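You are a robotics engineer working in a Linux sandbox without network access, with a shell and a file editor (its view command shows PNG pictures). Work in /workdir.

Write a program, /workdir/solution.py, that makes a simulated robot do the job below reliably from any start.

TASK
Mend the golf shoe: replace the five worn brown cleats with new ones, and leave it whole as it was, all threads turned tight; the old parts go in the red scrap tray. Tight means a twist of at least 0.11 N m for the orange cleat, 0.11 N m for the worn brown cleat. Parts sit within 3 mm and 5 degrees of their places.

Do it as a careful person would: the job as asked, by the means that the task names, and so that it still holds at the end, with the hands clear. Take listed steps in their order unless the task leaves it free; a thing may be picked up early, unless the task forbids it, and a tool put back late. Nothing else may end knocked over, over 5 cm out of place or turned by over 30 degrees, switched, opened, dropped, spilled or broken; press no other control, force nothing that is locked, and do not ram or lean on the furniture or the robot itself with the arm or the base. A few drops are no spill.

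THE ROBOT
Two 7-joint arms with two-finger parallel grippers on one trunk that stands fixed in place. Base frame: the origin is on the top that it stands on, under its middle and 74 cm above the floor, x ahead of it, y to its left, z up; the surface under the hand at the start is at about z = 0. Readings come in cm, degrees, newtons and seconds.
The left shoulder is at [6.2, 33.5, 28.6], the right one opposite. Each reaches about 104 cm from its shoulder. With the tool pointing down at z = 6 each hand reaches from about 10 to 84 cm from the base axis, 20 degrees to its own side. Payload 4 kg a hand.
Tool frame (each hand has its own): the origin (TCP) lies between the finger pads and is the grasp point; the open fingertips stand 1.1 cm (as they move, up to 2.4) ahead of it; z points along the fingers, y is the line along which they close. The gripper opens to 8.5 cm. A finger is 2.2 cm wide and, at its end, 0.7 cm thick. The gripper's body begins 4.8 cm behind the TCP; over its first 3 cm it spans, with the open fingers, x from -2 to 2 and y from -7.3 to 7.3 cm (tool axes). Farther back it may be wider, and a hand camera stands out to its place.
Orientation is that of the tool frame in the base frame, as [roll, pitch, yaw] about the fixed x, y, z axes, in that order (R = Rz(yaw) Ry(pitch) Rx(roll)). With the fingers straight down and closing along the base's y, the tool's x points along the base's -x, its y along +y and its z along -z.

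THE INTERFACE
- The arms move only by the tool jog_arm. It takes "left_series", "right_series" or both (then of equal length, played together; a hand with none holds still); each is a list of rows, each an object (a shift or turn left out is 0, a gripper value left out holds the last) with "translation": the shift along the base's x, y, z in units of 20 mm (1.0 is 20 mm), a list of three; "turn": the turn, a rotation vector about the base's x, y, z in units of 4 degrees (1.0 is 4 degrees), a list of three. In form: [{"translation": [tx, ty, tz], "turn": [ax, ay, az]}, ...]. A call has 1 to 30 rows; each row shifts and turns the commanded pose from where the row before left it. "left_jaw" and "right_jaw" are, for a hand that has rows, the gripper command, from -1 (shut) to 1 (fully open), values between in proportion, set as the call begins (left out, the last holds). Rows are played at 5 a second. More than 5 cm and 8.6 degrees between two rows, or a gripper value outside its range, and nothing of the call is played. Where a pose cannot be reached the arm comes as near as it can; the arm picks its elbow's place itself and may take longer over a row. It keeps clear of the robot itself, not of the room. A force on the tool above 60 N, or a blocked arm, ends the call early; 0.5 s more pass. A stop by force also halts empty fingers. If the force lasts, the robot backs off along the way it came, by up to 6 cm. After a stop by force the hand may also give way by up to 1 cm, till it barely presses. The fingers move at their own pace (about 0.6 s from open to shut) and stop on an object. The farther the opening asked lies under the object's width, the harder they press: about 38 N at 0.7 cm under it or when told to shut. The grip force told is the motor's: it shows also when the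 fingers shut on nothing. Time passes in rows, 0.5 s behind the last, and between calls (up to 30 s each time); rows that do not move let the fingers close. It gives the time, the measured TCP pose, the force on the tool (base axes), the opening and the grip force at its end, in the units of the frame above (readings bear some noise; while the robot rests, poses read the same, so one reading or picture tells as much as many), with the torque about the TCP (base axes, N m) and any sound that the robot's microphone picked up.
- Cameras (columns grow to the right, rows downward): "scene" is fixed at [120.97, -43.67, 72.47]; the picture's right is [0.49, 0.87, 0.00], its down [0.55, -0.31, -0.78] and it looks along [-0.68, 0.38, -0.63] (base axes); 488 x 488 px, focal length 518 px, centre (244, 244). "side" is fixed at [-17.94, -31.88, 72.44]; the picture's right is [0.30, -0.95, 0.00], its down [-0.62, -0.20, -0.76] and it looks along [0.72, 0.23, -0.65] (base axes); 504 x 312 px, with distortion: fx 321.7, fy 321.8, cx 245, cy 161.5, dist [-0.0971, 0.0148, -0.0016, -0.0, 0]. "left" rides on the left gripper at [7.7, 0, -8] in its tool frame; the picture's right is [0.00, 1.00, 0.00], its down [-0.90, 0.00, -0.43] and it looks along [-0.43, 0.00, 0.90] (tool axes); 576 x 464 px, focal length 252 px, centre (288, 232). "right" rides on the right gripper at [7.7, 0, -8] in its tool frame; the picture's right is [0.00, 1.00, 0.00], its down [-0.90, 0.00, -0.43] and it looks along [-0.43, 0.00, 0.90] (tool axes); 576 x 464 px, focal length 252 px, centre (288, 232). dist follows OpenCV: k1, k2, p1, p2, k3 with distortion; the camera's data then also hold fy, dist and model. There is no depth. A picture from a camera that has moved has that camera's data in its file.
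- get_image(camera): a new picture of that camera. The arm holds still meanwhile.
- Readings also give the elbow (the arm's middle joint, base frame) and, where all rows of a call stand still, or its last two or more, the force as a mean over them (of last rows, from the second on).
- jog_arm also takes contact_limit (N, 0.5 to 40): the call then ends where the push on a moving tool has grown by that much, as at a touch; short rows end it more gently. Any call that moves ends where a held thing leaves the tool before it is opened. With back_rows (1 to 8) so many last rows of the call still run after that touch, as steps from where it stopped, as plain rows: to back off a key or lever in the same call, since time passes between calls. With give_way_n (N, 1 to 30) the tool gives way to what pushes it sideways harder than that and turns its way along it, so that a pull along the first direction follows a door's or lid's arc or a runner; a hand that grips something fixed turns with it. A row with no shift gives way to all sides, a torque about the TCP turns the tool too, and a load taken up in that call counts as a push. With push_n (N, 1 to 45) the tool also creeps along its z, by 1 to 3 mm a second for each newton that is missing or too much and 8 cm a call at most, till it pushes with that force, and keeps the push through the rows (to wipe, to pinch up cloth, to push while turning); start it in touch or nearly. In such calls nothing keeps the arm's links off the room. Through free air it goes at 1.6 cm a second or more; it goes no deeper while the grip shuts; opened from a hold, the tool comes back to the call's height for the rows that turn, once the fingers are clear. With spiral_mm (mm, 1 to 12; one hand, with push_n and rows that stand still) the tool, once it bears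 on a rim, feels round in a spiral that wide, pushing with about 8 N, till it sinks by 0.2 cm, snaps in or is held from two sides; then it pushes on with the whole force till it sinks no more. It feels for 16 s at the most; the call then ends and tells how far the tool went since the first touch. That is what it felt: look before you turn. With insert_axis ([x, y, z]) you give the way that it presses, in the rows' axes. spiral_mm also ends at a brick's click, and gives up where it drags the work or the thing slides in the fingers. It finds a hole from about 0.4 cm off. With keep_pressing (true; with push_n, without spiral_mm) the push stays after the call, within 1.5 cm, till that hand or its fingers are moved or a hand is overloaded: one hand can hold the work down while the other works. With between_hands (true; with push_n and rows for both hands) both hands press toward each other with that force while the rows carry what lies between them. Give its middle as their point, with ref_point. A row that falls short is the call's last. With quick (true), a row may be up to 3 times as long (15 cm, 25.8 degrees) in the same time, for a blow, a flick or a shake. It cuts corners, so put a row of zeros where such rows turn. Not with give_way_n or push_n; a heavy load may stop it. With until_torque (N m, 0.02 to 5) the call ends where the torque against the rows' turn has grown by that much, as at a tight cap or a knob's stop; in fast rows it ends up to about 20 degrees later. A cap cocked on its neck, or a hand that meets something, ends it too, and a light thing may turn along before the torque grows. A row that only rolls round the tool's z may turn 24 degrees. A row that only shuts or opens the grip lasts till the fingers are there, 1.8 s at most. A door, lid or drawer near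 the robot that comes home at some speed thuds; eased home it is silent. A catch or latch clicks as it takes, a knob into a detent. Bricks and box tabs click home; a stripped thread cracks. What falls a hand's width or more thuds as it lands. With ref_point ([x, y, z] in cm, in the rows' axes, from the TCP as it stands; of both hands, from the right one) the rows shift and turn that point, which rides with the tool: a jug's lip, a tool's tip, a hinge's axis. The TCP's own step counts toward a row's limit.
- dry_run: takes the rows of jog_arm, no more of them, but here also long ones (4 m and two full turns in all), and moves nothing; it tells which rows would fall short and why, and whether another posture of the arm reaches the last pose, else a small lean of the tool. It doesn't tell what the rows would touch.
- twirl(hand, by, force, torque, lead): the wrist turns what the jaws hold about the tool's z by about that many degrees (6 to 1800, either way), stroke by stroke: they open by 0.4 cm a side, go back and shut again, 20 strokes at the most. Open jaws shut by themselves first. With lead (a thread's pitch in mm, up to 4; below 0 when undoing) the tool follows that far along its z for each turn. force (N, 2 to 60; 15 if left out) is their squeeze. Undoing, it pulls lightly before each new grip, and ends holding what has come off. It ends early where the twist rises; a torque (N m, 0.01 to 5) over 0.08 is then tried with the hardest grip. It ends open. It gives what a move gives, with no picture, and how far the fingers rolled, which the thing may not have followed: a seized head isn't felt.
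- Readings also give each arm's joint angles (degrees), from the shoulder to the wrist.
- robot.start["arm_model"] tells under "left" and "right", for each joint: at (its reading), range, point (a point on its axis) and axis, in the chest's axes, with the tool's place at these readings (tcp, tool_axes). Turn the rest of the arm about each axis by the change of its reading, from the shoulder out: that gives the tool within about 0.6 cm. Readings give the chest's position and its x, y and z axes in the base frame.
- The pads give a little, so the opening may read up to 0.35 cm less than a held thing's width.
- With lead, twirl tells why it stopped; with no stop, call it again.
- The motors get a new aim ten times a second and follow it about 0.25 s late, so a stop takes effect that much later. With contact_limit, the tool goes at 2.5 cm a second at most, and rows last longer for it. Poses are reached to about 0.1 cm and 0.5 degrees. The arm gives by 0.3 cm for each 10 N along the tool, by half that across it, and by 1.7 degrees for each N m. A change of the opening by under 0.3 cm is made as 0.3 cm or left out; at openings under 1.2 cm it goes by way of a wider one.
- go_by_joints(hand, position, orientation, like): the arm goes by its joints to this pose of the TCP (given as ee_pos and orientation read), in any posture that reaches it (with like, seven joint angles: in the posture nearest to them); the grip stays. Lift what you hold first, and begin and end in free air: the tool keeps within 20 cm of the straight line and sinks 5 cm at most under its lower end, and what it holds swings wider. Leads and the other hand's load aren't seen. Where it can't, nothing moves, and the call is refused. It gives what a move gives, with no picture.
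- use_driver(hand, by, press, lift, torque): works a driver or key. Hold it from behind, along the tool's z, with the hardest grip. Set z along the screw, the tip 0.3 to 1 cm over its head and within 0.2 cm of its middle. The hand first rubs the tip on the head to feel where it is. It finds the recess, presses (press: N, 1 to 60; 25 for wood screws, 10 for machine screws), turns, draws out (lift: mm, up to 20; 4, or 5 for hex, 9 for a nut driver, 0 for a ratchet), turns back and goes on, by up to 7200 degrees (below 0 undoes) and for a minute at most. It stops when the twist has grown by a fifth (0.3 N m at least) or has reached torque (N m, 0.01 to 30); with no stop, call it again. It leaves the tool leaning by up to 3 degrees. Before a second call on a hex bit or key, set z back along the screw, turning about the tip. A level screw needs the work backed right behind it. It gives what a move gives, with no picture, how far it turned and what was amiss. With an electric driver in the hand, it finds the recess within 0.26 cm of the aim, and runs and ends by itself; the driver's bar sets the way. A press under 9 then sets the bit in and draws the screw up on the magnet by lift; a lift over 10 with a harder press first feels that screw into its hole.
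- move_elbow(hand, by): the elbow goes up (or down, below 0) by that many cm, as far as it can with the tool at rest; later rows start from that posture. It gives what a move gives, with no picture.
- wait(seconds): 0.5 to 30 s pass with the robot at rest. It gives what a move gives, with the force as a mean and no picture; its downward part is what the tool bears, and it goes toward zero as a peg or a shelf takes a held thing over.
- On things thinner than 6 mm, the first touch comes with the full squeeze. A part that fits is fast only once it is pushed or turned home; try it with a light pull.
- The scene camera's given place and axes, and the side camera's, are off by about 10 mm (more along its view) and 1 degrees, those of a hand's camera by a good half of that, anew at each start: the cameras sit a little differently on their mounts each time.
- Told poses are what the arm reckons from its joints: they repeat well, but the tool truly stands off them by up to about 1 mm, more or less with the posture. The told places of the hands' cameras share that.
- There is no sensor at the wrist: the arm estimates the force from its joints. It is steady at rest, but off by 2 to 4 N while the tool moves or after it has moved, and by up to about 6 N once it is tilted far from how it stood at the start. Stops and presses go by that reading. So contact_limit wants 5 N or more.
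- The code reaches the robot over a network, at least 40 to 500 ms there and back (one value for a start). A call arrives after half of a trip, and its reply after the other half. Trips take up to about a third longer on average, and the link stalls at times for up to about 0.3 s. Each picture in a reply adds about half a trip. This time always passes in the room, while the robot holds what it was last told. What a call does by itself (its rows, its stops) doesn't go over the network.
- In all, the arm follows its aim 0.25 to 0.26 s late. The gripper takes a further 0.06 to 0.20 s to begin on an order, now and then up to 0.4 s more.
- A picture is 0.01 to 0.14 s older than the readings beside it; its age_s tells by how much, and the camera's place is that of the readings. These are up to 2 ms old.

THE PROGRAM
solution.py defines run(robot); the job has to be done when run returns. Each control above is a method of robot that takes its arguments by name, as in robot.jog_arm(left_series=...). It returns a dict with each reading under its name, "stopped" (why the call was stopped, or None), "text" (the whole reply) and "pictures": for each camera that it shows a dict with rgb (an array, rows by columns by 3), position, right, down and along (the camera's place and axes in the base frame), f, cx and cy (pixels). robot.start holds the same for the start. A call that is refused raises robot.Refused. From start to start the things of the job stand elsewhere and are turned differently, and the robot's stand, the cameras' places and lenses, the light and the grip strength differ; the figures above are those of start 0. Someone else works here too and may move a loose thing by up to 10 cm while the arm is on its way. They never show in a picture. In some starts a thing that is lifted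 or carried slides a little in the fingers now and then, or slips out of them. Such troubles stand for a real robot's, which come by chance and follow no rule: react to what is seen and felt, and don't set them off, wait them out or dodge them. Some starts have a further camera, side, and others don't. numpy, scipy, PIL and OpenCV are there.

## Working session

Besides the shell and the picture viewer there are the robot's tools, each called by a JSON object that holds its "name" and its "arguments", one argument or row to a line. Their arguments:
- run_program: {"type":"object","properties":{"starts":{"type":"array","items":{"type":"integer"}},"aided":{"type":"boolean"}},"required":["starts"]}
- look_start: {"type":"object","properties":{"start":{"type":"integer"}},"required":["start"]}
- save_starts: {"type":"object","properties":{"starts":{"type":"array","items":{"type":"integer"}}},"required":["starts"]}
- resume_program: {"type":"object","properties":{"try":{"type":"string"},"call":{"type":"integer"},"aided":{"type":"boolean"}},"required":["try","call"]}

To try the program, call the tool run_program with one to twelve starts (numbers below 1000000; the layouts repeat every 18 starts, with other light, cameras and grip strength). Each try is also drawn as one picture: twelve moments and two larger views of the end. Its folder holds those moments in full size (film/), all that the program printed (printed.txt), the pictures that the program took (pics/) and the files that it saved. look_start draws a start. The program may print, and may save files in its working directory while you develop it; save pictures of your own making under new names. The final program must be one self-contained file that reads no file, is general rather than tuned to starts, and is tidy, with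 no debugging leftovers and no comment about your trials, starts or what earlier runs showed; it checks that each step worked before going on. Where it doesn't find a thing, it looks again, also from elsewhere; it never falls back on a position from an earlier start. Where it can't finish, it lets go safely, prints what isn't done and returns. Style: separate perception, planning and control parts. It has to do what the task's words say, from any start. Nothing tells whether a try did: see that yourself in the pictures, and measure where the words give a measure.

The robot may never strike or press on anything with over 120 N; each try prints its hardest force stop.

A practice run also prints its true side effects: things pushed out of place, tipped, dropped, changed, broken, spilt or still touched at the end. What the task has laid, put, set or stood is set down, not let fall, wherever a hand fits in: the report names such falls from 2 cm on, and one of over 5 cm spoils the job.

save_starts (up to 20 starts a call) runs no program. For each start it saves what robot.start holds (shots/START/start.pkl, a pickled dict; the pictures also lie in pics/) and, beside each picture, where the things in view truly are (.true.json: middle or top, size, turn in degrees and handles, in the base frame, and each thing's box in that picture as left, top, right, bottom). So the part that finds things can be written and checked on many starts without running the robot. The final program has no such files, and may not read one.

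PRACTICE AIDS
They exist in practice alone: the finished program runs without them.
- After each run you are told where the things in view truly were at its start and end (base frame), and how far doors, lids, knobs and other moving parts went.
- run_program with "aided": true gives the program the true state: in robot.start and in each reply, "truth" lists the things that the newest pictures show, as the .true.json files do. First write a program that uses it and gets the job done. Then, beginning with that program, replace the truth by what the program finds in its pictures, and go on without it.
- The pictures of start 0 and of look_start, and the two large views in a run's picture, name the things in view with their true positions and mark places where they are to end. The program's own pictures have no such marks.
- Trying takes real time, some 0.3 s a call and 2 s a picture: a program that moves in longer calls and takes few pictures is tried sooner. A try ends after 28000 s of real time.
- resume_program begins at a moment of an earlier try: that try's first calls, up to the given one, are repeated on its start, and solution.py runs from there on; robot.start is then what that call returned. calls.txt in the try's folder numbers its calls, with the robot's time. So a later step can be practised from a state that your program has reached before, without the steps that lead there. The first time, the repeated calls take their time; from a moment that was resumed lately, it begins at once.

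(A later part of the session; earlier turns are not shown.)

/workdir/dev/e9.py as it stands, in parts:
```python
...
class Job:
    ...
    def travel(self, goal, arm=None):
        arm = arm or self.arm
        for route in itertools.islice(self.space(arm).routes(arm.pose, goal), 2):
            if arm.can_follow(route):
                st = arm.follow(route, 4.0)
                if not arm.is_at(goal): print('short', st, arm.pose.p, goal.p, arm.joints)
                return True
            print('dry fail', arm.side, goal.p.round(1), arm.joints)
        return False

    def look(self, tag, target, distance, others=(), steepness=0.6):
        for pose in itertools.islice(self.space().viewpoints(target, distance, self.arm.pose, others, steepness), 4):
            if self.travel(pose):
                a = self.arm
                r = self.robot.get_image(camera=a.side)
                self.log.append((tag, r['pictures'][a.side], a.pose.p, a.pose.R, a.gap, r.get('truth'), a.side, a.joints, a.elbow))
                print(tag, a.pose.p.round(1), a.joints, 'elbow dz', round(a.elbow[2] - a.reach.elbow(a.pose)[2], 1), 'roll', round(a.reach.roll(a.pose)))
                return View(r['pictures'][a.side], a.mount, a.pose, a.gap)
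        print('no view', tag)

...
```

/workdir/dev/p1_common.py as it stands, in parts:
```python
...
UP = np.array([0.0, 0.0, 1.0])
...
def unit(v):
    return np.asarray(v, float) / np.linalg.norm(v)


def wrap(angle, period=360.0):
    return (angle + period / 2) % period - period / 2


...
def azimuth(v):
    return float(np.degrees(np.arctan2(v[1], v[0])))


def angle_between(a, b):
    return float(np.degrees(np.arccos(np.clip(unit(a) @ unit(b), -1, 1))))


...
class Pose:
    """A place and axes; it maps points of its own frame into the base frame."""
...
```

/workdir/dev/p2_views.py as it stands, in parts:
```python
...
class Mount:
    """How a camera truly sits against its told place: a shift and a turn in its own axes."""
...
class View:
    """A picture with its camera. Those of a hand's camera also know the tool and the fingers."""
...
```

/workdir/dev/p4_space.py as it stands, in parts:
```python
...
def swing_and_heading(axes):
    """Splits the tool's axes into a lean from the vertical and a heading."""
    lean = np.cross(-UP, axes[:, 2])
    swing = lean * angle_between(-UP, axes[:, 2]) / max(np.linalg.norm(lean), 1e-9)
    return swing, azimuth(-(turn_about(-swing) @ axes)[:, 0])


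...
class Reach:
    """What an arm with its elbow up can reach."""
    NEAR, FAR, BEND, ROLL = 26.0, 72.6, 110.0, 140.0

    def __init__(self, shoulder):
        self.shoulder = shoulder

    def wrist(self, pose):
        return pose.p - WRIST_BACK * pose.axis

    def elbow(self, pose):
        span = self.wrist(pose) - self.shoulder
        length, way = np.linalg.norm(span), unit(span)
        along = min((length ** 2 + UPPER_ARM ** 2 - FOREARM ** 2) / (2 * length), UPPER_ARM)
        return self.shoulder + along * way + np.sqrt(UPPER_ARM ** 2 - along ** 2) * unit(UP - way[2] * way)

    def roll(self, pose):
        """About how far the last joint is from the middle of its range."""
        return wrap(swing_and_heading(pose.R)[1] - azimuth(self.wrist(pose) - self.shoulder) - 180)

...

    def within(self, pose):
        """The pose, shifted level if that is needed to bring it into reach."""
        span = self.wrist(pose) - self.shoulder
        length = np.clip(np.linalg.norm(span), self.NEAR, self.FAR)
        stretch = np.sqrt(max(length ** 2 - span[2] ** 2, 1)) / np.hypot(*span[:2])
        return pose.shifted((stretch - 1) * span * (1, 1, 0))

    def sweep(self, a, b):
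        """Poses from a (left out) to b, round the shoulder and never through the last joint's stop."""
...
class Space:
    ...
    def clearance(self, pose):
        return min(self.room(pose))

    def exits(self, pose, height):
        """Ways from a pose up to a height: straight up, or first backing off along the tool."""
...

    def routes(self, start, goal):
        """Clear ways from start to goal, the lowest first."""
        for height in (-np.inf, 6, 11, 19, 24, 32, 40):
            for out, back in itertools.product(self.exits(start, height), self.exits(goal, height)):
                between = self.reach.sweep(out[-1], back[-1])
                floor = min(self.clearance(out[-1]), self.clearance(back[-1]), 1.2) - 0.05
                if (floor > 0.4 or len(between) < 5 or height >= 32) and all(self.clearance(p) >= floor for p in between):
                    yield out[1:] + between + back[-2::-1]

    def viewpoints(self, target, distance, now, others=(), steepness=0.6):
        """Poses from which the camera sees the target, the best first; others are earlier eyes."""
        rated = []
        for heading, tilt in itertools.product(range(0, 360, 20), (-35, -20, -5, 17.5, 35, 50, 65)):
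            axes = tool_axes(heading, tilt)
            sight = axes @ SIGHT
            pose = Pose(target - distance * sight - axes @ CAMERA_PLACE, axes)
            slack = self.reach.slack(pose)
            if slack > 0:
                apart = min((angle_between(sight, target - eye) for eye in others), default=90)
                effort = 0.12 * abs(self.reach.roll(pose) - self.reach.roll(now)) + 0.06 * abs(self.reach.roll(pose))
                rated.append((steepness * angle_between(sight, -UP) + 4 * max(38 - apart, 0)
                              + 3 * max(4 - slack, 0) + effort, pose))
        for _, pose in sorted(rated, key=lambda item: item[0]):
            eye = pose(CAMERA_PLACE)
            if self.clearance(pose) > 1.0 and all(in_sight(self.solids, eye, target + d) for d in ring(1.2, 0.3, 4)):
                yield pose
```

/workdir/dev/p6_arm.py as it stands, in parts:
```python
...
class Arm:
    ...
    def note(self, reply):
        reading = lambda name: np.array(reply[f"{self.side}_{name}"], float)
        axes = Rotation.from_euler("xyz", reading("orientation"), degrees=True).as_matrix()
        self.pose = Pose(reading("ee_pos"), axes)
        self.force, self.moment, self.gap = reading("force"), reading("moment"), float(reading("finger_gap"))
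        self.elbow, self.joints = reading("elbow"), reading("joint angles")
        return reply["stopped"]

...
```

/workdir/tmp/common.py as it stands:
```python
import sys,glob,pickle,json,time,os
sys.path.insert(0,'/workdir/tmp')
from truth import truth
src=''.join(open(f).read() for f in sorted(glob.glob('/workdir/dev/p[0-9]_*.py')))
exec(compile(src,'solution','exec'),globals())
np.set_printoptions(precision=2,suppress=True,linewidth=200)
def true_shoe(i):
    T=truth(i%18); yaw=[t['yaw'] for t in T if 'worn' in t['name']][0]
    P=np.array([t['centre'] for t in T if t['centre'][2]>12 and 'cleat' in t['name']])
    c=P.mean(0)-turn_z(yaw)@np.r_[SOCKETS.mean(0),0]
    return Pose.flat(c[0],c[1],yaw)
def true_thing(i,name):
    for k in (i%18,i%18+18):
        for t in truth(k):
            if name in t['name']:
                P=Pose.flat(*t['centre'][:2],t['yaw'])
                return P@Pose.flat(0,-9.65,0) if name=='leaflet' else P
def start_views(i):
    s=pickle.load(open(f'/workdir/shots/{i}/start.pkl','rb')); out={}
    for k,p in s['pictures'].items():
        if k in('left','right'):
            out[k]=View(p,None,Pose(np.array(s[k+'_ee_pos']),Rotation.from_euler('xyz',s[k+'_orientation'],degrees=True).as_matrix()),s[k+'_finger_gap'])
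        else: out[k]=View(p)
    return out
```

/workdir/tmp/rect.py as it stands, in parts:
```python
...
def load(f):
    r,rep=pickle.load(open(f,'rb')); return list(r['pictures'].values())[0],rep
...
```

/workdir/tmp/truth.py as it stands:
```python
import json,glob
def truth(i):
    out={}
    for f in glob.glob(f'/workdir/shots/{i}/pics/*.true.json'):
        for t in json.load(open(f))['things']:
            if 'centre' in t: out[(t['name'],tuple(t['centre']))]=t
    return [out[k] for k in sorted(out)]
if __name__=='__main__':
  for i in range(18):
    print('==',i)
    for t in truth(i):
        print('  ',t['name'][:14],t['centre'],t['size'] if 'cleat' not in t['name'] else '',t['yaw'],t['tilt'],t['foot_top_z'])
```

{"name": "run_program", "arguments": {
  "starts": [0,17,10],
  "aided": true
}}

```text
start 0: the program ran to its end; ended at 96 s after 69 calls; force stops 0; side effects: none; picture: runs/011_start0/film.png
truly, at the start (base frame, cm): orange cleat middle [86.0, -0.7, 1.1], turned 110.0 degrees; orange cleat middle [65.2, 9.1, 0.7], turned 150.0 degrees; orange cleat middle [52.0, -6.6, 12.7], turned 0.0 degrees; orange cleat middle [93.2, -4.5, 0.7], turned -134.0 degrees; orange cleat middle [65.2, -12.3, 0.7], turned 153.0 degrees; orange cleat middle [62.7, 3.4, 0.7], turned 147.0 degrees; orange cleat middle [62.4, -3.5, 12.7], turned 0.0 degrees; worn brown cleat middle [38.8, -5.7, 12.7], turned 0.0 degrees; worn brown cleat middle [38.8, -1.3, 12.7], turned 0.0 degrees; worn brown cleat middle [52.0, -0.4, 12.7], turned 0.0 degrees; worn brown cleat middle [57.5, -6.7, 12.7], turned 0.0 degrees; worn brown cleat middle [57.5, -0.3, 12.7], turned 0.0 degrees; red scrap tray top [20.0, -3.5, 0.4], turned 0.0 degrees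; leaflet middle [57.1, 28.9, 13.3], turned 1.0 degrees; red scrap tray middle [20.0, -3.5, 1.5], turned 0.0 degrees
truly, at the end (base frame, cm): orange cleat middle [86.0, -0.7, 1.1], turned 110.0 degrees; orange cleat middle [65.2, 9.1, 0.7], turned 150.0 degrees; orange cleat middle [52.0, -6.6, 12.7], turned 0.0 degrees; orange cleat middle [93.2, -4.5, 0.7], turned -134.0 degrees; orange cleat middle [65.2, -12.3, 0.7], turned 153.0 degrees; orange cleat middle [62.7, 3.4, 0.7], turned 147.0 degrees; orange cleat middle [62.4, -3.5, 12.7], turned 0.0 degrees; worn brown cleat middle [38.8, -5.7, 12.7], turned 0.0 degrees; worn brown cleat middle [38.8, -1.3, 12.7], turned 0.0 degrees; worn brown cleat middle [52.0, -0.4, 12.7], turned 0.0 degrees; worn brown cleat middle [57.5, -6.7, 12.7], turned 0.0 degrees; worn brown cleat middle [57.5, -0.3, 12.7], turned 0.0 degrees; red scrap tray top [20.0, -3.5, 0.4], turned 0.0 degrees; white cleat holder middle [78.4, -6.8, 0.9], turned 12.0 degrees
shoe [49.28528879 -2.3696789   0.        ] 0.8501542185304276 0.8184940350483025
parked left [27.16 54.23 38.62] [-22.1  -2.7  22.1  94.5   0.9  88.1 119.3]
high [50.2 -7.2 40. ] [ -6.1  32.5 -53.9  59.4  10.9  90.5  59.9] elbow dz -2.5 roll 80
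high [28.1 -7.6 40. ] [-32.3  -5.8 -58.3  94.6 -21.9  83.4  75.8] elbow dz -0.1 roll 66
high [48.1 12.9 40.1] [ 27.   40.2 -44.2  41.4  20.3  89.9  23.3] elbow dz -2.0 roll 38
high [64.3 -2.8 36.8] [  0.2  29.  -38.6  73.5  15.8  48.3   3.3] elbow dz -1.3 roll 17
high [ 61.7 -17.7  36.7] [-11.7  16.  -33.   89.8  11.   41.9  -3.1] elbow dz -0.4 roll 7
shoe [49.7 -3.1  0. ] 1 0.9
leaflet [57.2 19.9  0. ] 2 0.72
holder [78.6 -6.3  0. ] 12 0.89
tray [19.4 -3.2  0. ] 0 0.92
true leaflet [57.3 19.3  0. ] 1
cal [45.9 -6.2 32.6] [  0.2  15.8 -41.7  91.6  11.7  59.3  -3.6] elbow dz -0.6 roll 8
cal [57.4 -4.5 23.5] [ 13.3  51.1 -19.4  45.8  -3.3  92.9 -66.7] elbow dz -0.6 roll -60
cal [43.4 -3.  17.1] [  90.2   40.8   24.   132.9  105.    47.7 -175.4] elbow dz -0.9 roll -72
cal [41.  -4.7 22.8] [ 13.7  20.7 -16.2 101.2 -16.4  53.6 -99.4] elbow dz -0.2 roll -106
cal [ 54.4 -12.6  26.2] [ -8.2  34.4 -18.9  80.1 -26.3  70.7 -78. ] elbow dz -0.5 roll -83
cal [55.2 -4.2 20.8] [ 17.9  47.1 -29.8  58.8  21.5  84.   -3.7] elbow dz -1.4 roll 9
tray [21.8 -7.6 14.1] [-11.9  28.9 -68.7 131.8  20.   31.3  51.1] elbow dz -3.9 roll 80
loose [60.3  7.8  9.7] [  44.6   67.3    1.4   32.8   15.5   84.7 -106.3] elbow dz -0.0 roll -105
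loose [57.2  7.9  7. ] [  57.9   62.1    8.7   58.6   30.6   65.  -107.9] elbow dz -0.1 roll -94
loose [ 61.4 -15.4   9.7] [ -3.4  43.5 -28.   93.1  22.8  32.5   6.9] elbow dz -1.6 roll 26
loose [ 65.7 -13.2  10.2] [  5.3  60.  -10.5  50.3 -10.2  76.8 -68.1] elbow dz -0.3 roll -69
loose [60.5 10.7  9.8] [ 45.4  59.2  -0.6  51.1  18.6  63.7 -73.1] elbow dz -0.0 roll -66
loose [65.4  8.2 10.1] [  24.1   64.6   -8.2   39.8  -12.6   69.9 -103.6] elbow dz -0.2 roll -107
short None [78.7  -0.69  8.55] [78.56782502 -0.7         8.25054013] [ 31.9  59.9   3.3  60.5  28.7  31.6 -51.8]
loose [78.7 -0.7  8.6] [ 31.9  59.9   3.3  60.5  28.7  31.6 -51.8] elbow dz -0.0 roll -31
loose [84.2 -3.7  9.7] [   9.3   71.7   -8.2   31.7  -22.7   54.7 -120.9] elbow dz -0.2 roll -132
loose [85.6 -4.6  7.8] [ 24.7  67.5   0.2  44.   22.6  38.2 -38.8] elbow dz 0.0 roll -25
loose [87.7 -9.1  7. ] [ -0.7  75.6 -43.9  38.5  31.7  42.3  20.6] elbow dz -3.5 roll 29

start 17: the program ran to its end; ended at 126 s after 71 calls; force stops 0; side effects: none; picture: runs/011_start17/film.png
truly, at the start (base frame, cm): orange cleat middle [33.4, -1.6, 0.7], turned -51.0 degrees; orange cleat middle [7.8, 4.6, 0.7], turned -109.0 degrees; orange cleat middle [48.0, 6.6, 12.7], turned 180.0 degrees; orange cleat middle [44.8, 13.1, 0.7], turned 160.0 degrees; orange cleat middle [12.8, -3.5, 0.7], turned 99.0 degrees; orange cleat middle [43.3, -3.7, 0.7], turned -88.0 degrees; orange cleat middle [37.6, 3.5, 12.7], turned 180.0 degrees; worn brown cleat middle [61.2, 5.7, 12.7], turned 180.0 degrees; worn brown cleat middle [61.2, 1.3, 12.7], turned 180.0 degrees; worn brown cleat middle [48.0, 0.4, 12.7], turned 180.0 degrees; worn brown cleat middle [42.5, 6.7, 12.7], turned 180.0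 degrees; worn brown cleat middle [42.5, 0.3, 12.7], turned 180.0 degrees; red scrap tray top [80.0, 3.5, 0.4], turned -180.0 degrees; leaflet middle [50.0, -28.2, 13.3], turned 174.0 degrees; white cleat holder middle [22.0, 3.5, 0.9], turned -180.0 degrees
truly, at the end (base frame, cm): orange cleat middle [33.4, -1.6, 0.7], turned -51.0 degrees; orange cleat middle [7.8, 4.6, 0.7], turned -109.0 degrees; orange cleat middle [48.0, 6.6, 12.7], turned 180.0 degrees; orange cleat middle [44.8, 13.1, 0.7], turned 160.0 degrees; orange cleat middle [12.8, -3.5, 0.7], turned 99.0 degrees; orange cleat middle [43.3, -3.7, 0.7], turned -88.0 degrees; orange cleat middle [37.6, 3.5, 12.7], turned 180.0 degrees; worn brown cleat middle [61.2, 5.7, 12.7], turned 180.0 degrees; worn brown cleat middle [61.2, 1.3, 12.7], turned 180.0 degrees; worn brown cleat middle [48.0, 0.4, 12.7], turned 180.0 degrees; worn brown cleat middle [42.5, 6.7, 12.7], turned 180.0 degrees; worn brown cleat middle [42.5, 0.3, 12.7], turned 180.0 degrees; red scrap tray top [80.0, 3.5, 0.4], turned -180.0 degrees; white cleat holder middle [22.0, 3.5, 0.9], turned -180.0 degrees; red scrap tray middle [80.0, 3.5, 1.5], turned -180.0 degrees; leaflet middle [50.0, -28.2, 13.3], turned 174.0 degrees
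shoe [50.83034178  2.6560087   0.        ] 179.70264194521027 0.8427781043410619
parked right [ 27.16 -54.25  38.68] [-29.7  -2.4  15.1  94.2   0.4  88.2 119.9]
high [51.7  7.5 39.9] [ 13.8  27.   -9.9  57.3 -12.4  92.2  76.6] elbow dz -0.1 roll -81
high [64.4 17.1 36.8] [ -2.7  26.1  -5.2  72.  -30.1  65.4  67.1] elbow dz -0.0 roll -59
high [ 48.3 -13.1  40.1] [45.7 32.2  0.9 47.9 -4.7 82.8 14.8] elbow dz 0.0 roll -14
high [21.9 -2.4 40. ] [51.7 -2.1 -9.  94.1 -6.4 71.2 20.8] elbow dz -0.0 roll -19
high [22.1 17.7 40.1] [ 44.7 -22.7  11.7 108.5  -8.4  82.1  46.6] elbow dz -0.3 roll -57
shoe [49.8  3.6  0. ] 180 0.81
leaflet [ 50.3 -18.9   0. ] 175 0.66
holder [21.4  3.5  0. ] 0 0.83
tray [79.9  3.5  0. ] 0 0.86
true leaflet [ 51.  -18.6   0. ] 174
cal [48.9  8.4 32.6] [ 37.8  19.   24.7  83.9 -24.6  72.7  71.7] elbow dz -0.2 roll -60
cal [43.4  1.5 23.5] [62.1 37.3 22.9 72.4  3.4 83.2 57.1] elbow dz -0.5 roll -50
cal [41.8 14.1 19.9] [ -9.   23.5  -1.  127.2 -68.7  54.9 143. ] elbow dz 0.0 roll -88
cal [57.8  3.9 22.7] [ 43.7  50.3  40.5  50.3 -29.5  92.8   6.2] elbow dz -1.9 roll 9
cal [51.7 12.1 26.2] [ 29.9  41.8  46.5  74.7 -53.9 101.1 -42.8] elbow dz -2.8 roll 66
cal [35.9  3.6 17.8] [118.7  33.8  73.3 126.7 -11.8  20.7 -45.1] elbow dz -5.3 roll 68
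tray [74.9  3.4 14. ] [ 38.   60.7  36.   45.4 -26.8  63.8 -14.4] elbow dz -1.7 roll 27
loose [12.4  6.4  9.7] [ 48.7  21.5 -10.2 134.4 -26.7  31.  125.5] elbow dz -0.1 roll -103
loose [ 8.8  4.6 10.1] [ 88.3  25.7  31.4 129.8 -42.6  48.  -23.4] elbow dz -0.8 roll 64
loose [11.7 -3.2 11. ] [101.4  28.4  32.8 116.1 -26.2  46.1 -32.1] elbow dz -0.9 roll 58
loose [14.  -2.4 10. ] [ 83.9  26.7   4.5 116.9   3.3  38.9  57.6] elbow dz -0.0 roll -59
loose [28.8  0.2  9.7] [ 94.7  28.9  41.1 127.3 -25.8  18.1 -15.9] elbow dz -1.6 roll 44
loose [33.2 -2.6 10.1] [77.8 44.7 28.4 88.4 -6.  64.9 49.3] elbow dz -1.2 roll -39
loose [39.6 -6.9  9.8] [ 93.1  57.5  64.2  88.  -36.9  61.7 -66.9] elbow dz -8.6 roll 100
loose [35.3 -6.6  5. ] [ 101.9   58.5   32.5   99.9   33.2   42.3 -128.7] elbow dz -2.7 roll 102
loose [40.2 14.8  9.6] [ 29.8  22.3  -0.7 132.3  23.2   8.6 -33. ] elbow dz -0.0 roll 11
loose [45.4 14.  10.1] [ 10.   36.3  -3.5 101.8 -22.2  50.4 -57.1] elbow dz -0.1 roll 72

start 10: the program ran to its end; ended at 102 s after 71 calls; force stops 0; side effects: none; picture: runs/011_start10/film.png
truly, at the start (base frame, cm): orange cleat middle [40.1, -42.5, 0.7], turned 134.0 degrees; orange cleat middle [26.5, -41.8, 0.7], turned 97.0 degrees; orange cleat middle [28.4, -27.0, 12.7], turned -90.0 degrees; orange cleat middle [21.0, -48.7, 0.7], turned 22.0 degrees; orange cleat middle [25.7, -18.0, 0.7], turned 108.0 degrees; orange cleat middle [19.7, -58.1, 0.7], turned 41.0 degrees; orange cleat middle [31.5, -37.4, 12.7], turned -90.0 degrees; worn brown cleat middle [29.3, -13.8, 12.7], turned -90.0 degrees; worn brown cleat middle [33.7, -13.8, 12.7], turned -90.0 degrees; worn brown cleat middle [34.6, -27.0, 12.7], turned -90.0 degrees; worn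 brown cleat middle [28.3, -32.5, 12.7], turned -90.0 degrees; worn brown cleat middle [34.7, -32.5, 12.7], turned -90.0 degrees; red scrap tray top [31.5, 5.0, 0.4], turned -90.0 degrees; leaflet middle [58.0, -23.9, 13.3], turned -101.0 degrees; white cleat holder middle [31.5, -53.0, 0.9], turned -90.0 degrees; red scrap tray middle [31.5, 5.0, 1.5], turned -90.0 degrees
truly, at the end (base frame, cm): orange cleat middle [40.1, -42.5, 0.7], turned 134.0 degrees; orange cleat middle [26.5, -41.8, 0.7], turned 97.0 degrees; orange cleat middle [28.4, -27.0, 12.7], turned -90.0 degrees; orange cleat middle [21.0, -48.7, 0.7], turned 22.0 degrees; orange cleat middle [25.7, -18.0, 0.7], turned 108.0 degrees; orange cleat middle [19.7, -58.1, 0.7], turned 41.0 degrees; orange cleat middle [31.5, -37.4, 12.7], turned -90.0 degrees; worn brown cleat middle [29.3, -13.8, 12.7], turned -90.0 degrees; worn brown cleat middle [33.7, -13.8, 12.7], turned -90.0 degrees; worn brown cleat middle [34.6, -27.0, 12.7], turned -90.0 degrees; worn brown cleat middle [28.3, -32.5, 12.7], turned -90.0 degrees; worn brown cleat middle [34.7, -32.5, 12.7], turned -90.0 degrees; red scrap tray top [31.5, 5.0, 0.4], turned -90.0 degrees; white cleat holder middle [31.5, -53.0, 0.9], turned -90.0 degrees; leaflet middle [58.0, -23.9, 13.3], turned -101.0 degrees
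shoe [ 31.59346016 -26.09322118   0.        ] -89.98729320732049 0.8642834621667554
parked left [27.19 54.13 38.58] [-27.2  -2.7  17.   94.6   0.8  87.9 119.1]
high [ 29.1 -21.8  40.1] [  37.2   -6.3   -7.5   97.6   16.2   93.1 -104.2] elbow dz -0.0 roll -106
high [27.8 -0.9 40.1] [  53.6   14.3  -20.7   76.4   21.1   97.3 -112.8] elbow dz -0.2 roll -109
high [ 50.7 -21.3  40.1] [  24.3   23.    -1.9   62.7   17.4   98.7 -104. ] elbow dz -0.0 roll -106
high [ 44.  -49.8  40. ] [  -1.8   16.6   14.5   72.5   12.8   95.5 -103.6] elbow dz -0.1 roll -109
high [ 24.  -49.8  40.1] [  -3.   -10.6   14.   101.1   19.9   93.  -102.8] elbow dz -0.1 roll -99
shoe [ 31.8 -25.6   0. ] -91 0.89
leaflet [ 49.5 -22.6   0. ] -101 0.75
holder [ 31.6 -53.8   0. ] 89 0.83
tray [32.3  4.5  0. ] 90 0.84
true leaflet [ 48.5 -22.1   0. ] -101
cal [ 28.  -22.4  32.6] [ 24.5 -11.3 -18.1 114.9  14.4  74.1 -86. ] elbow dz -0.1 roll -88
cal [ 31.3 -33.9  23.4] [  2.6  -0.5  29.  125.7 -21.8  62.2 -62.1] elbow dz 0.0 roll -74
cal [ 35.  -32.8  25. ] [  7.4  15.6  15.8 103.2  -8.   81.4  -8.6] elbow dz -0.0 roll -15
cal [ 31.4 -17.5  22.8] [ 26.8   7.7  -7.4 114.4   3.5  62.4  23.7] elbow dz -0.0 roll 26
cal [ 24.3 -22.4  26.2] [ 46.7  -3.1 -29.  130.   31.3  72.1  49.7] elbow dz 0.0 roll 62
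cal [ 31.9 -32.4  21.1] [ 18.   13.7   7.2 114.2   8.4  70.1  25.3] elbow dz -0.0 roll 28
tray [29.9  0.3 14. ] [ 44.5  18.2  -9.7 125.2   2.3  19.4   4.7] elbow dz -0.0 roll 7
loose [ 19.1 -57.2  10.9] [-33.9  20.9  34.8 129.9 -17.1  39.3  21.5] elbow dz -0.6 roll 1
loose [ 19.  -58.7  10. ] [-47.7  30.3  46.1 127.8 -45.5  55.4 -13.4] elbow dz -2.1 roll -59
loose [ 24.8 -45.5   9.8] [ 36.1  34.3  70.9 138.5 -26.   37.5 -85.2] elbow dz -5.2 roll -126
loose [ 20.8 -49.7  10. ] [-43.7  24.2  27.1 131.8 -27.9  48.4  -7. ] elbow dz -0.5 roll -36
loose [ 21.8 -14.9   9.7] [  42.5   23.6  -35.1  137.7   47.1   41.8 -157.2] elbow dz -1.0 roll -110
loose [ 23.2 -15.7   9.5] [ 40.9  49.  -62.1 133.7  61.4  79.2 -11.4] elbow dz -8.5 roll 57
loose [ 24.  -46.1   9.7] [-103.7   82.9 -110.2  138.2   63.2   81.6   22.8] elbow dz -34.1 roll 118
loose [ 26.4 -42.8  10.2] [-92.1  36.8 -62.2 133.9  22.4  38.2 -85.9] elbow dz -5.3 roll -52
loose [ 39.6 -41.5  10.9] [-58.4  40.2 -60.8 116.9  39.8  51.3 -84.4] elbow dz -5.7 roll -43
loose [ 40.8 -41.8  10. ] [-43.8  59.8 -73.9 106.2  59.   87.6 -12. ] elbow dz -13.4 roll 43
```

```bash
cd /workdir && cat > tmp/t2.py <<'E'
exec(open('/workdir/tmp/common.py').read())
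def wa(r,pose):
    w=r.wrist(pose); f=unit(w-r.elbow(pose)); n=unit(np.cross(UP,w-r.shoulder)); u=np.cross(n,f); z=pose.axis
    hinge=unit(np.cross(f,z))
    return np.degrees(np.arctan2(z@n,z@u)),angle_between(f,z),np.degrees(np.arctan2(-hinge@pose.R[:,0],-hinge@pose.R[:,1]))
for run in ('011_start0','011_start17','011_start10'):
    L=pickle.load(open(f'/workdir/runs/{run}/log.pkl','rb')); prev=None
    for tag,pic,p,R,gap,T,side,q,el in L:
        r=Reach(np.array([6,-33 if side=='right' else 33,28.56])); P=Pose(p,R)
        mb=min(wa(r,x)[1] for x in r.sweep(prev,P)) if prev else 0
        print(tag,q[2:],np.round(wa(r,P)),round(r.roll(P)),'minbend',round(mb),'d',round(np.linalg.norm(r.wrist(P)-r.shoulder)),'el',round(el[2]-r.elbow(P)[2])); prev=P
E
python3 tmp/t2.py
```

```text
high [-53.9  59.4  10.9  90.5  59.9] [ 17.  92. -79.] 80 minbend 0 d 64 el -2
high [-58.3  94.6 -21.9  83.4  75.8] [ 16.  81. -68.] 66 minbend 81 d 50 el 0
high [-44.2  41.4  20.3  89.9  23.3] [ 11.  89. -37.] 38 minbend 79 d 69 el -2
high [-38.6  73.5  15.8  48.3   3.3] [ 13.  48. -23.] 17 minbend 48 d 59 el -1
high [-33.   89.8  11.   41.9  -3.1] [  5.  42. -10.] 7 minbend 42 d 52 el 0
cal [-41.7  91.6  11.7  59.3  -3.6] [ 3. 59. -9.] 8 minbend 43 d 51 el -1
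cal [-19.4  45.8  -3.3  92.9 -66.7] [17. 94. 60.] -60 minbend 60 d 68 el -1
cal [  24.   132.9  105.    47.7 -175.4] [-104.   63.  171.] -72 minbend 26 d 31 el -1
cal [-16.2 101.2 -16.4  53.6 -99.4] [23. 55. 93.] -106 minbend 21 d 47 el 0
cal [-18.9  80.1 -26.3  70.7 -78. ] [36. 75. 71.] -83 minbend 57 d 57 el -1
cal [-29.8  58.8  21.5  84.   -3.7] [-1. 82. -9.] 9 minbend 72 d 64 el -1
tray [-68.7 131.8  20.   31.3  51.1] [  32.   35. -107.] 80 minbend 35 d 31 el -4
loose [   1.4   32.8   15.5   84.7 -106.3] [-17.  85. 107.] -105 minbend 35 d 71 el 0
loose [   8.7   58.6   30.6   65.  -107.9] [-39.  67. 112.] -94 minbend 67 d 64 el 0
loose [-28.   93.1  22.8  32.5   6.9] [ 14.  31. -37.] 26 minbend 30 d 51 el -2
loose [-10.5  50.3 -10.2  76.8 -68.1] [19. 78. 64.] -69 minbend 33 d 67 el 0
loose [ -0.6  51.1  18.6  63.7 -73.1] [-18.  64.  73.] -66 minbend 60 d 66 el 0
loose [  -8.2   39.8  -12.6   69.9 -103.6] [ 21.  71. 101.] -107 minbend 62 d 69 el 0
loose [  3.3  60.5  28.7  31.6 -51.8] [-34.  32.  55.] -31 minbend 32 d 64 el 0
loose [  -8.2   31.7  -22.7   54.7 -120.9] [ 32.  56. 118.] -132 minbend 31 d 71 el 0
loose [  0.2  44.   22.6  38.2 -38.8] [-23.  38.  39.] -25 minbend 38 d 68 el 0
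loose [-43.9  38.5  31.7  42.3  20.6] [ 25.  41. -44.] 29 minbend 35 d 69 el -4
high [ -9.9  57.3 -12.4  92.2  76.6] [-17.  93.  80.] -81 minbend 0 d 65 el 0
high [ -5.2  72.  -30.1  65.4  67.1] [-33.  66.  69.] -59 minbend 66 d 60 el 0
high [ 0.9 47.9 -4.7 82.8 14.8] [-4. 83. 14.] -14 minbend 66 d 67 el 0
high [-9.  94.1 -6.4 71.2 20.8] [-6. 71. 20.] -19 minbend 71 d 51 el 0
high [ 11.7 108.5  -8.4  82.1  46.6] [-15.  84.  57.] -57 minbend 71 d 44 el 0
cal [ 24.7  83.9 -24.6  72.7  71.7] [-16.  70.  64.] -60 minbend 70 d 55 el 0
cal [22.9 72.4  3.4 83.2 57.1] [16. 85. 47.] -50 minbend 70 d 60 el -1
cal [ -1.  127.2 -68.7  54.9 143. ] [-69.  55. 143.] -88 minbend 41 d 34 el 0
cal [ 40.5  50.3 -29.5  92.8   6.2] [-1. 89. -9.] 9 minbend 48 d 67 el -2
cal [ 46.5  74.7 -53.9 101.1 -42.8] [-32.  86. -59.] 66 minbend 83 d 59 el -3
cal [ 73.3 126.7 -11.8  20.7 -45.1] [  59.   38. -116.] 68 minbend 29 d 35 el -5
tray [ 36.   45.4 -26.8  63.8 -14.4] [  9.  62. -30.] 27 minbend 33 d 68 el -2
loose [-10.2 134.4 -26.7  31.  125.5] [-33.  33. 132.] -103 minbend 33 d 30 el 0
loose [ 31.4 129.8 -42.6  48.  -23.4] [-29.  40. -40.] 64 minbend 33 d 33 el -1
loose [ 32.8 116.1 -26.2  46.1 -32.1] [ -6.  42. -53.] 58 minbend 39 d 40 el -1
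loose [  4.5 116.9   3.3  38.9  57.6] [ 6. 39. 54.] -59 minbend 39 d 40 el 0
loose [ 41.1 127.3 -25.8  18.1 -15.9] [ 36.  20. -78.] 44 minbend 20 d 35 el -2
loose [28.4 88.4 -6.  64.9 49.3] [14. 66. 32.] -39 minbend 22 d 54 el -1
loose [ 64.2  88.  -36.9  61.7 -66.9] [  21.   56. -113.] 100 minbend 56 d 54 el -9
loose [  32.5   99.9   33.2   42.3 -128.7] [  60.   60. -150.] 102 minbend 52 d 48 el -3
loose [ -0.7 132.3  23.2   8.6 -33. ] [ 21.   9. -31.] 11 minbend 9 d 31 el 0
loose [ -3.5 101.8 -22.2  50.4 -57.1] [-25.  51. -55.] 72 minbend 10 d 47 el 0
high [  -7.5   97.6   16.2   93.1 -104.2] [-17.  94. 106.] -106 minbend 0 d 49 el 0
high [ -20.7   76.4   21.1   97.3 -112.8] [-17.  96. 108.] -109 minbend 93 d 58 el 0
high [  -1.9   62.7   17.4   98.7 -104. ] [-17.  99. 104.] -105 minbend 96 d 63 el 0
high [  14.5   72.5   12.8   95.5 -103.6] [-17.  97. 107.] -109 minbend 97 d 60 el 0
high [  14.   101.1   19.9   93.  -102.8] [-18.  92.  99.] -99 minbend 91 d 48 el 0
cal [-18.1 114.9  14.4  74.1 -86. ] [-18.  76.  92.] -88 minbend 76 d 40 el 0
cal [ 29.  125.7 -21.8  62.2 -62.1] [22. 62. 62.] -74 minbend 60 d 35 el 0
cal [ 15.8 103.2  -8.   81.4  -8.6] [ 5. 81. 13.] -15 minbend 63 d 47 el 0
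cal [ -7.4 114.4   3.5  62.4  23.7] [ -2.  62. -25.] 26 minbend 62 d 41 el 0
cal [-29.  130.   31.3  72.1  49.7] [-32.  74. -47.] 62 minbend 61 d 32 el 0
cal [  7.2 114.2   8.4  70.1  25.3] [-10.  70. -23.] 28 minbend 64 d 41 el 0
tray [ -9.7 125.2   2.3  19.4   4.7] [  7.  19. -14.] 7 minbend 19 d 35 el 0
loose [ 34.8 129.9 -17.1  39.3  21.5] [-1. 37. -1.] 1 minbend 20 d 33 el -1
loose [ 46.1 127.8 -45.5  55.4 -13.4] [26. 42. 38.] -59 minbend 37 d 34 el -2
loose [ 70.9 138.5 -26.   37.5 -85.2] [-24.  36. 147.] -126 minbend 26 d 29 el -5
loose [ 27.1 131.8 -27.9  48.4  -7. ] [17. 44. 22.] -36 minbend 32 d 32 el -1
loose [ -35.1  137.7   47.1   41.8 -157.2] [-32.  33. 139.] -110 minbend 14 d 28 el -1
loose [-62.1 133.7  61.4  79.2 -11.4] [-43.  45. -18.] 57 minbend 33 d 30 el -8
loose [-110.2  138.2   63.2   81.6   22.8] [  29.   34. -143.] 118 minbend 4 d 27 el -34
loose [-62.2 133.9  22.4  38.2 -85.9] [25. 40. 31.] -52 minbend 34 d 30 el -5
loose [-60.8 116.9  39.8  51.3 -84.4] [ 5. 41. 38.] -42 minbend 38 d 39 el -6
loose [-73.9 106.2  59.   87.6 -12. ] [-16.  55. -31.] 43 minbend 41 d 44 el -13
```

```bash
cd /workdir && python3 - <<'E'
s=open('dev/p4_space.py').read()
old=s[s.index('    def roll(self, pose):'):s.index('    def within(self, pose):')]
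new='''    def wrist_angles(self, pose):
        """The last three joints: the forearm's twist, the wrist's bend and the hand's roll."""
        forearm = unit(self.wrist(pose) - self.elbow(pose))
        across = unit(np.cross(UP, self.wrist(pose) - self.shoulder))
        hinge = pose.R.T @ np.cross(pose.axis, forearm)
        return (azimuth((pose.axis @ np.cross(across, forearm), pose.axis @ across)),
                angle_between(forearm, pose.axis), azimuth((hinge[1], -hinge[0])))

    def roll(self, pose):
        """How far the heading is from that with the camera on the far side."""
        return wrap(swing_and_heading(pose.R)[1] - azimuth(self.wrist(pose) - self.shoulder) - 180)

    def heading(self, point, roll=0.0):
        """The heading at which an upright tool over the point has this roll."""
        return azimuth(point - self.shoulder) + 180 + roll

    def slack(self, pose):
        """Roughly how many cm are left to the nearest limit, or to a straight wrist."""
        span = self.wrist(pose) - self.shoulder
        length, (twist, bend, roll) = np.linalg.norm(span), self.wrist_angles(pose)
        return min(self.FAR - length, length - self.NEAR, np.hypot(*span[:2]) - 12, (115 - abs(azimuth(span))) / 3,
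                   (110 - bend) / 3, (bend - 10) / 3, (110 - abs(twist)) / 10, (145 - abs(roll)) / 8)

'''
s=s.replace(old,new).replace("    NEAR, FAR, BEND, ROLL = 26.0, 72.6, 110.0, 140.0\n","    NEAR, FAR = 26.0, 72.6\n")
old=s[s.index('    def routes(self, start, goal):'):s.index('    def viewpoints(')]
new='''    def routes(self, start, goal):
        """Clear ways from start to goal, the lowest first; those that strain the wrist come last."""
        strained, ease = [], min(self.reach.slack(start), self.reach.slack(goal), 0) - 1
        for height in (-np.inf, 6, 11, 19, 24, 32, 40):
            for out, back in itertools.product(self.exits(start, height), self.exits(goal, height)):
                between = self.reach.sweep(out[-1], back[-1])
                floor = min(self.clearance(out[-1]), self.clearance(back[-1]), 1.2) - 0.05
                if (floor > 0.4 or len(between) < 5 or height >= 32) and all(self.clearance(p) >= floor for p in between):
                    route = out[1:] + between + back[-2::-1]
                    if all(self.reach.slack(p) > ease for p in route):
                        yield route
                    else:
                        strained.append(route)
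        yield from reversed(strained)

'''
s=s.replace(old,new).replace("3 * max(4 - slack, 0) + effort","4 * max(5 - slack, 0) + effort")
open('dev/p4_space.py','w').write(s)
E
cat >> tmp/common.py <<'E'
def load_log(run):
    L=pickle.load(open(f'/workdir/runs/{run}/log.pkl','rb')); m={'left':Mount(),'right':Mount()}; out=[]
    for tag,pic,p,R,gap,T,side,q,el in L:
        v=View(pic,m[side],Pose(p,R),gap); v.tag=tag; v.truth=T; v.rgb=pic['rgb']; v.side=side; out.append(v)
    return out
def montage(ims,cols=4,sc=1.0,f='/workdir/tmp/a.png'):
    ims=[np.uint8(np.clip(i,0,255)) for i in ims]; ims=[np.dstack([i]*3) if i.ndim==2 else i for i in ims]
    while len(ims)%cols: ims.append(ims[0]*0)
    im=np.vstack([np.hstack(ims[i:i+cols]) for i in range(0,len(ims),cols)])[:,:,::-1]
    cv2.imwrite(f,cv2.resize(im,None,fx=sc,fy=sc,interpolation=cv2.INTER_AREA if sc<1 else cv2.INTER_CUBIC))
E
python3 - <<'E'
exec(open('/workdir/tmp/common.py').read())
V=load_log('011_start0'); montage([v.image for v in V[:20]],5,0.65)
r=Reach(np.array([6,-33,28.56])); print([ (np.round(r.wrist_angles(v.tool)),round(r.roll(v.tool))) for v in V[:4]])
E
cat dev/p1_common.py dev/p2_views.py dev/p4_space.py dev/p6_arm.py dev/e9.py > solution.py
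python3 - <<'E'
s=open('/workdir/dev/e9.py').read()
s=s.replace("""                return True
""","""                low = arm.reach.elbow(arm.pose)[2] - arm.elbow[2]
                if low > 3:
                    t0 = arm.pose
                    arm.note(self.robot.move_elbow(hand=arm.side, by=float(low)))
                    print('  elbow', round(low, 1), '->', round(arm.reach.elbow(arm.pose)[2] - arm.elbow[2], 1), 'moved', np.linalg.norm(arm.pose.p - t0.p).round(2))
                return True
""").replace("""                print(tag, a.pose.p.round(1), a.joints, 'elbow dz', round(a.elbow[2] - a.reach.elbow(a.pose)[2], 1), 'roll', round(a.reach.roll(a.pose)))
""","""                if abs(a.joints[[2, 4]]).max() > 70 or abs(a.joints[6]) > 140: print(tag, a.pose.p.round(1), a.joints)
""")
open('/workdir/dev/e9.py','w').write(s)
E
cat dev/p1_common.py dev/p2_views.py dev/p4_space.py dev/p6_arm.py dev/e9.py > solution.py
```

```text
[(array([17., 92., 79.]), 80), (array([16., 81., 68.]), 66), (array([11., 89., 37.]), 38), (array([13., 48., 23.]), 17)]
```

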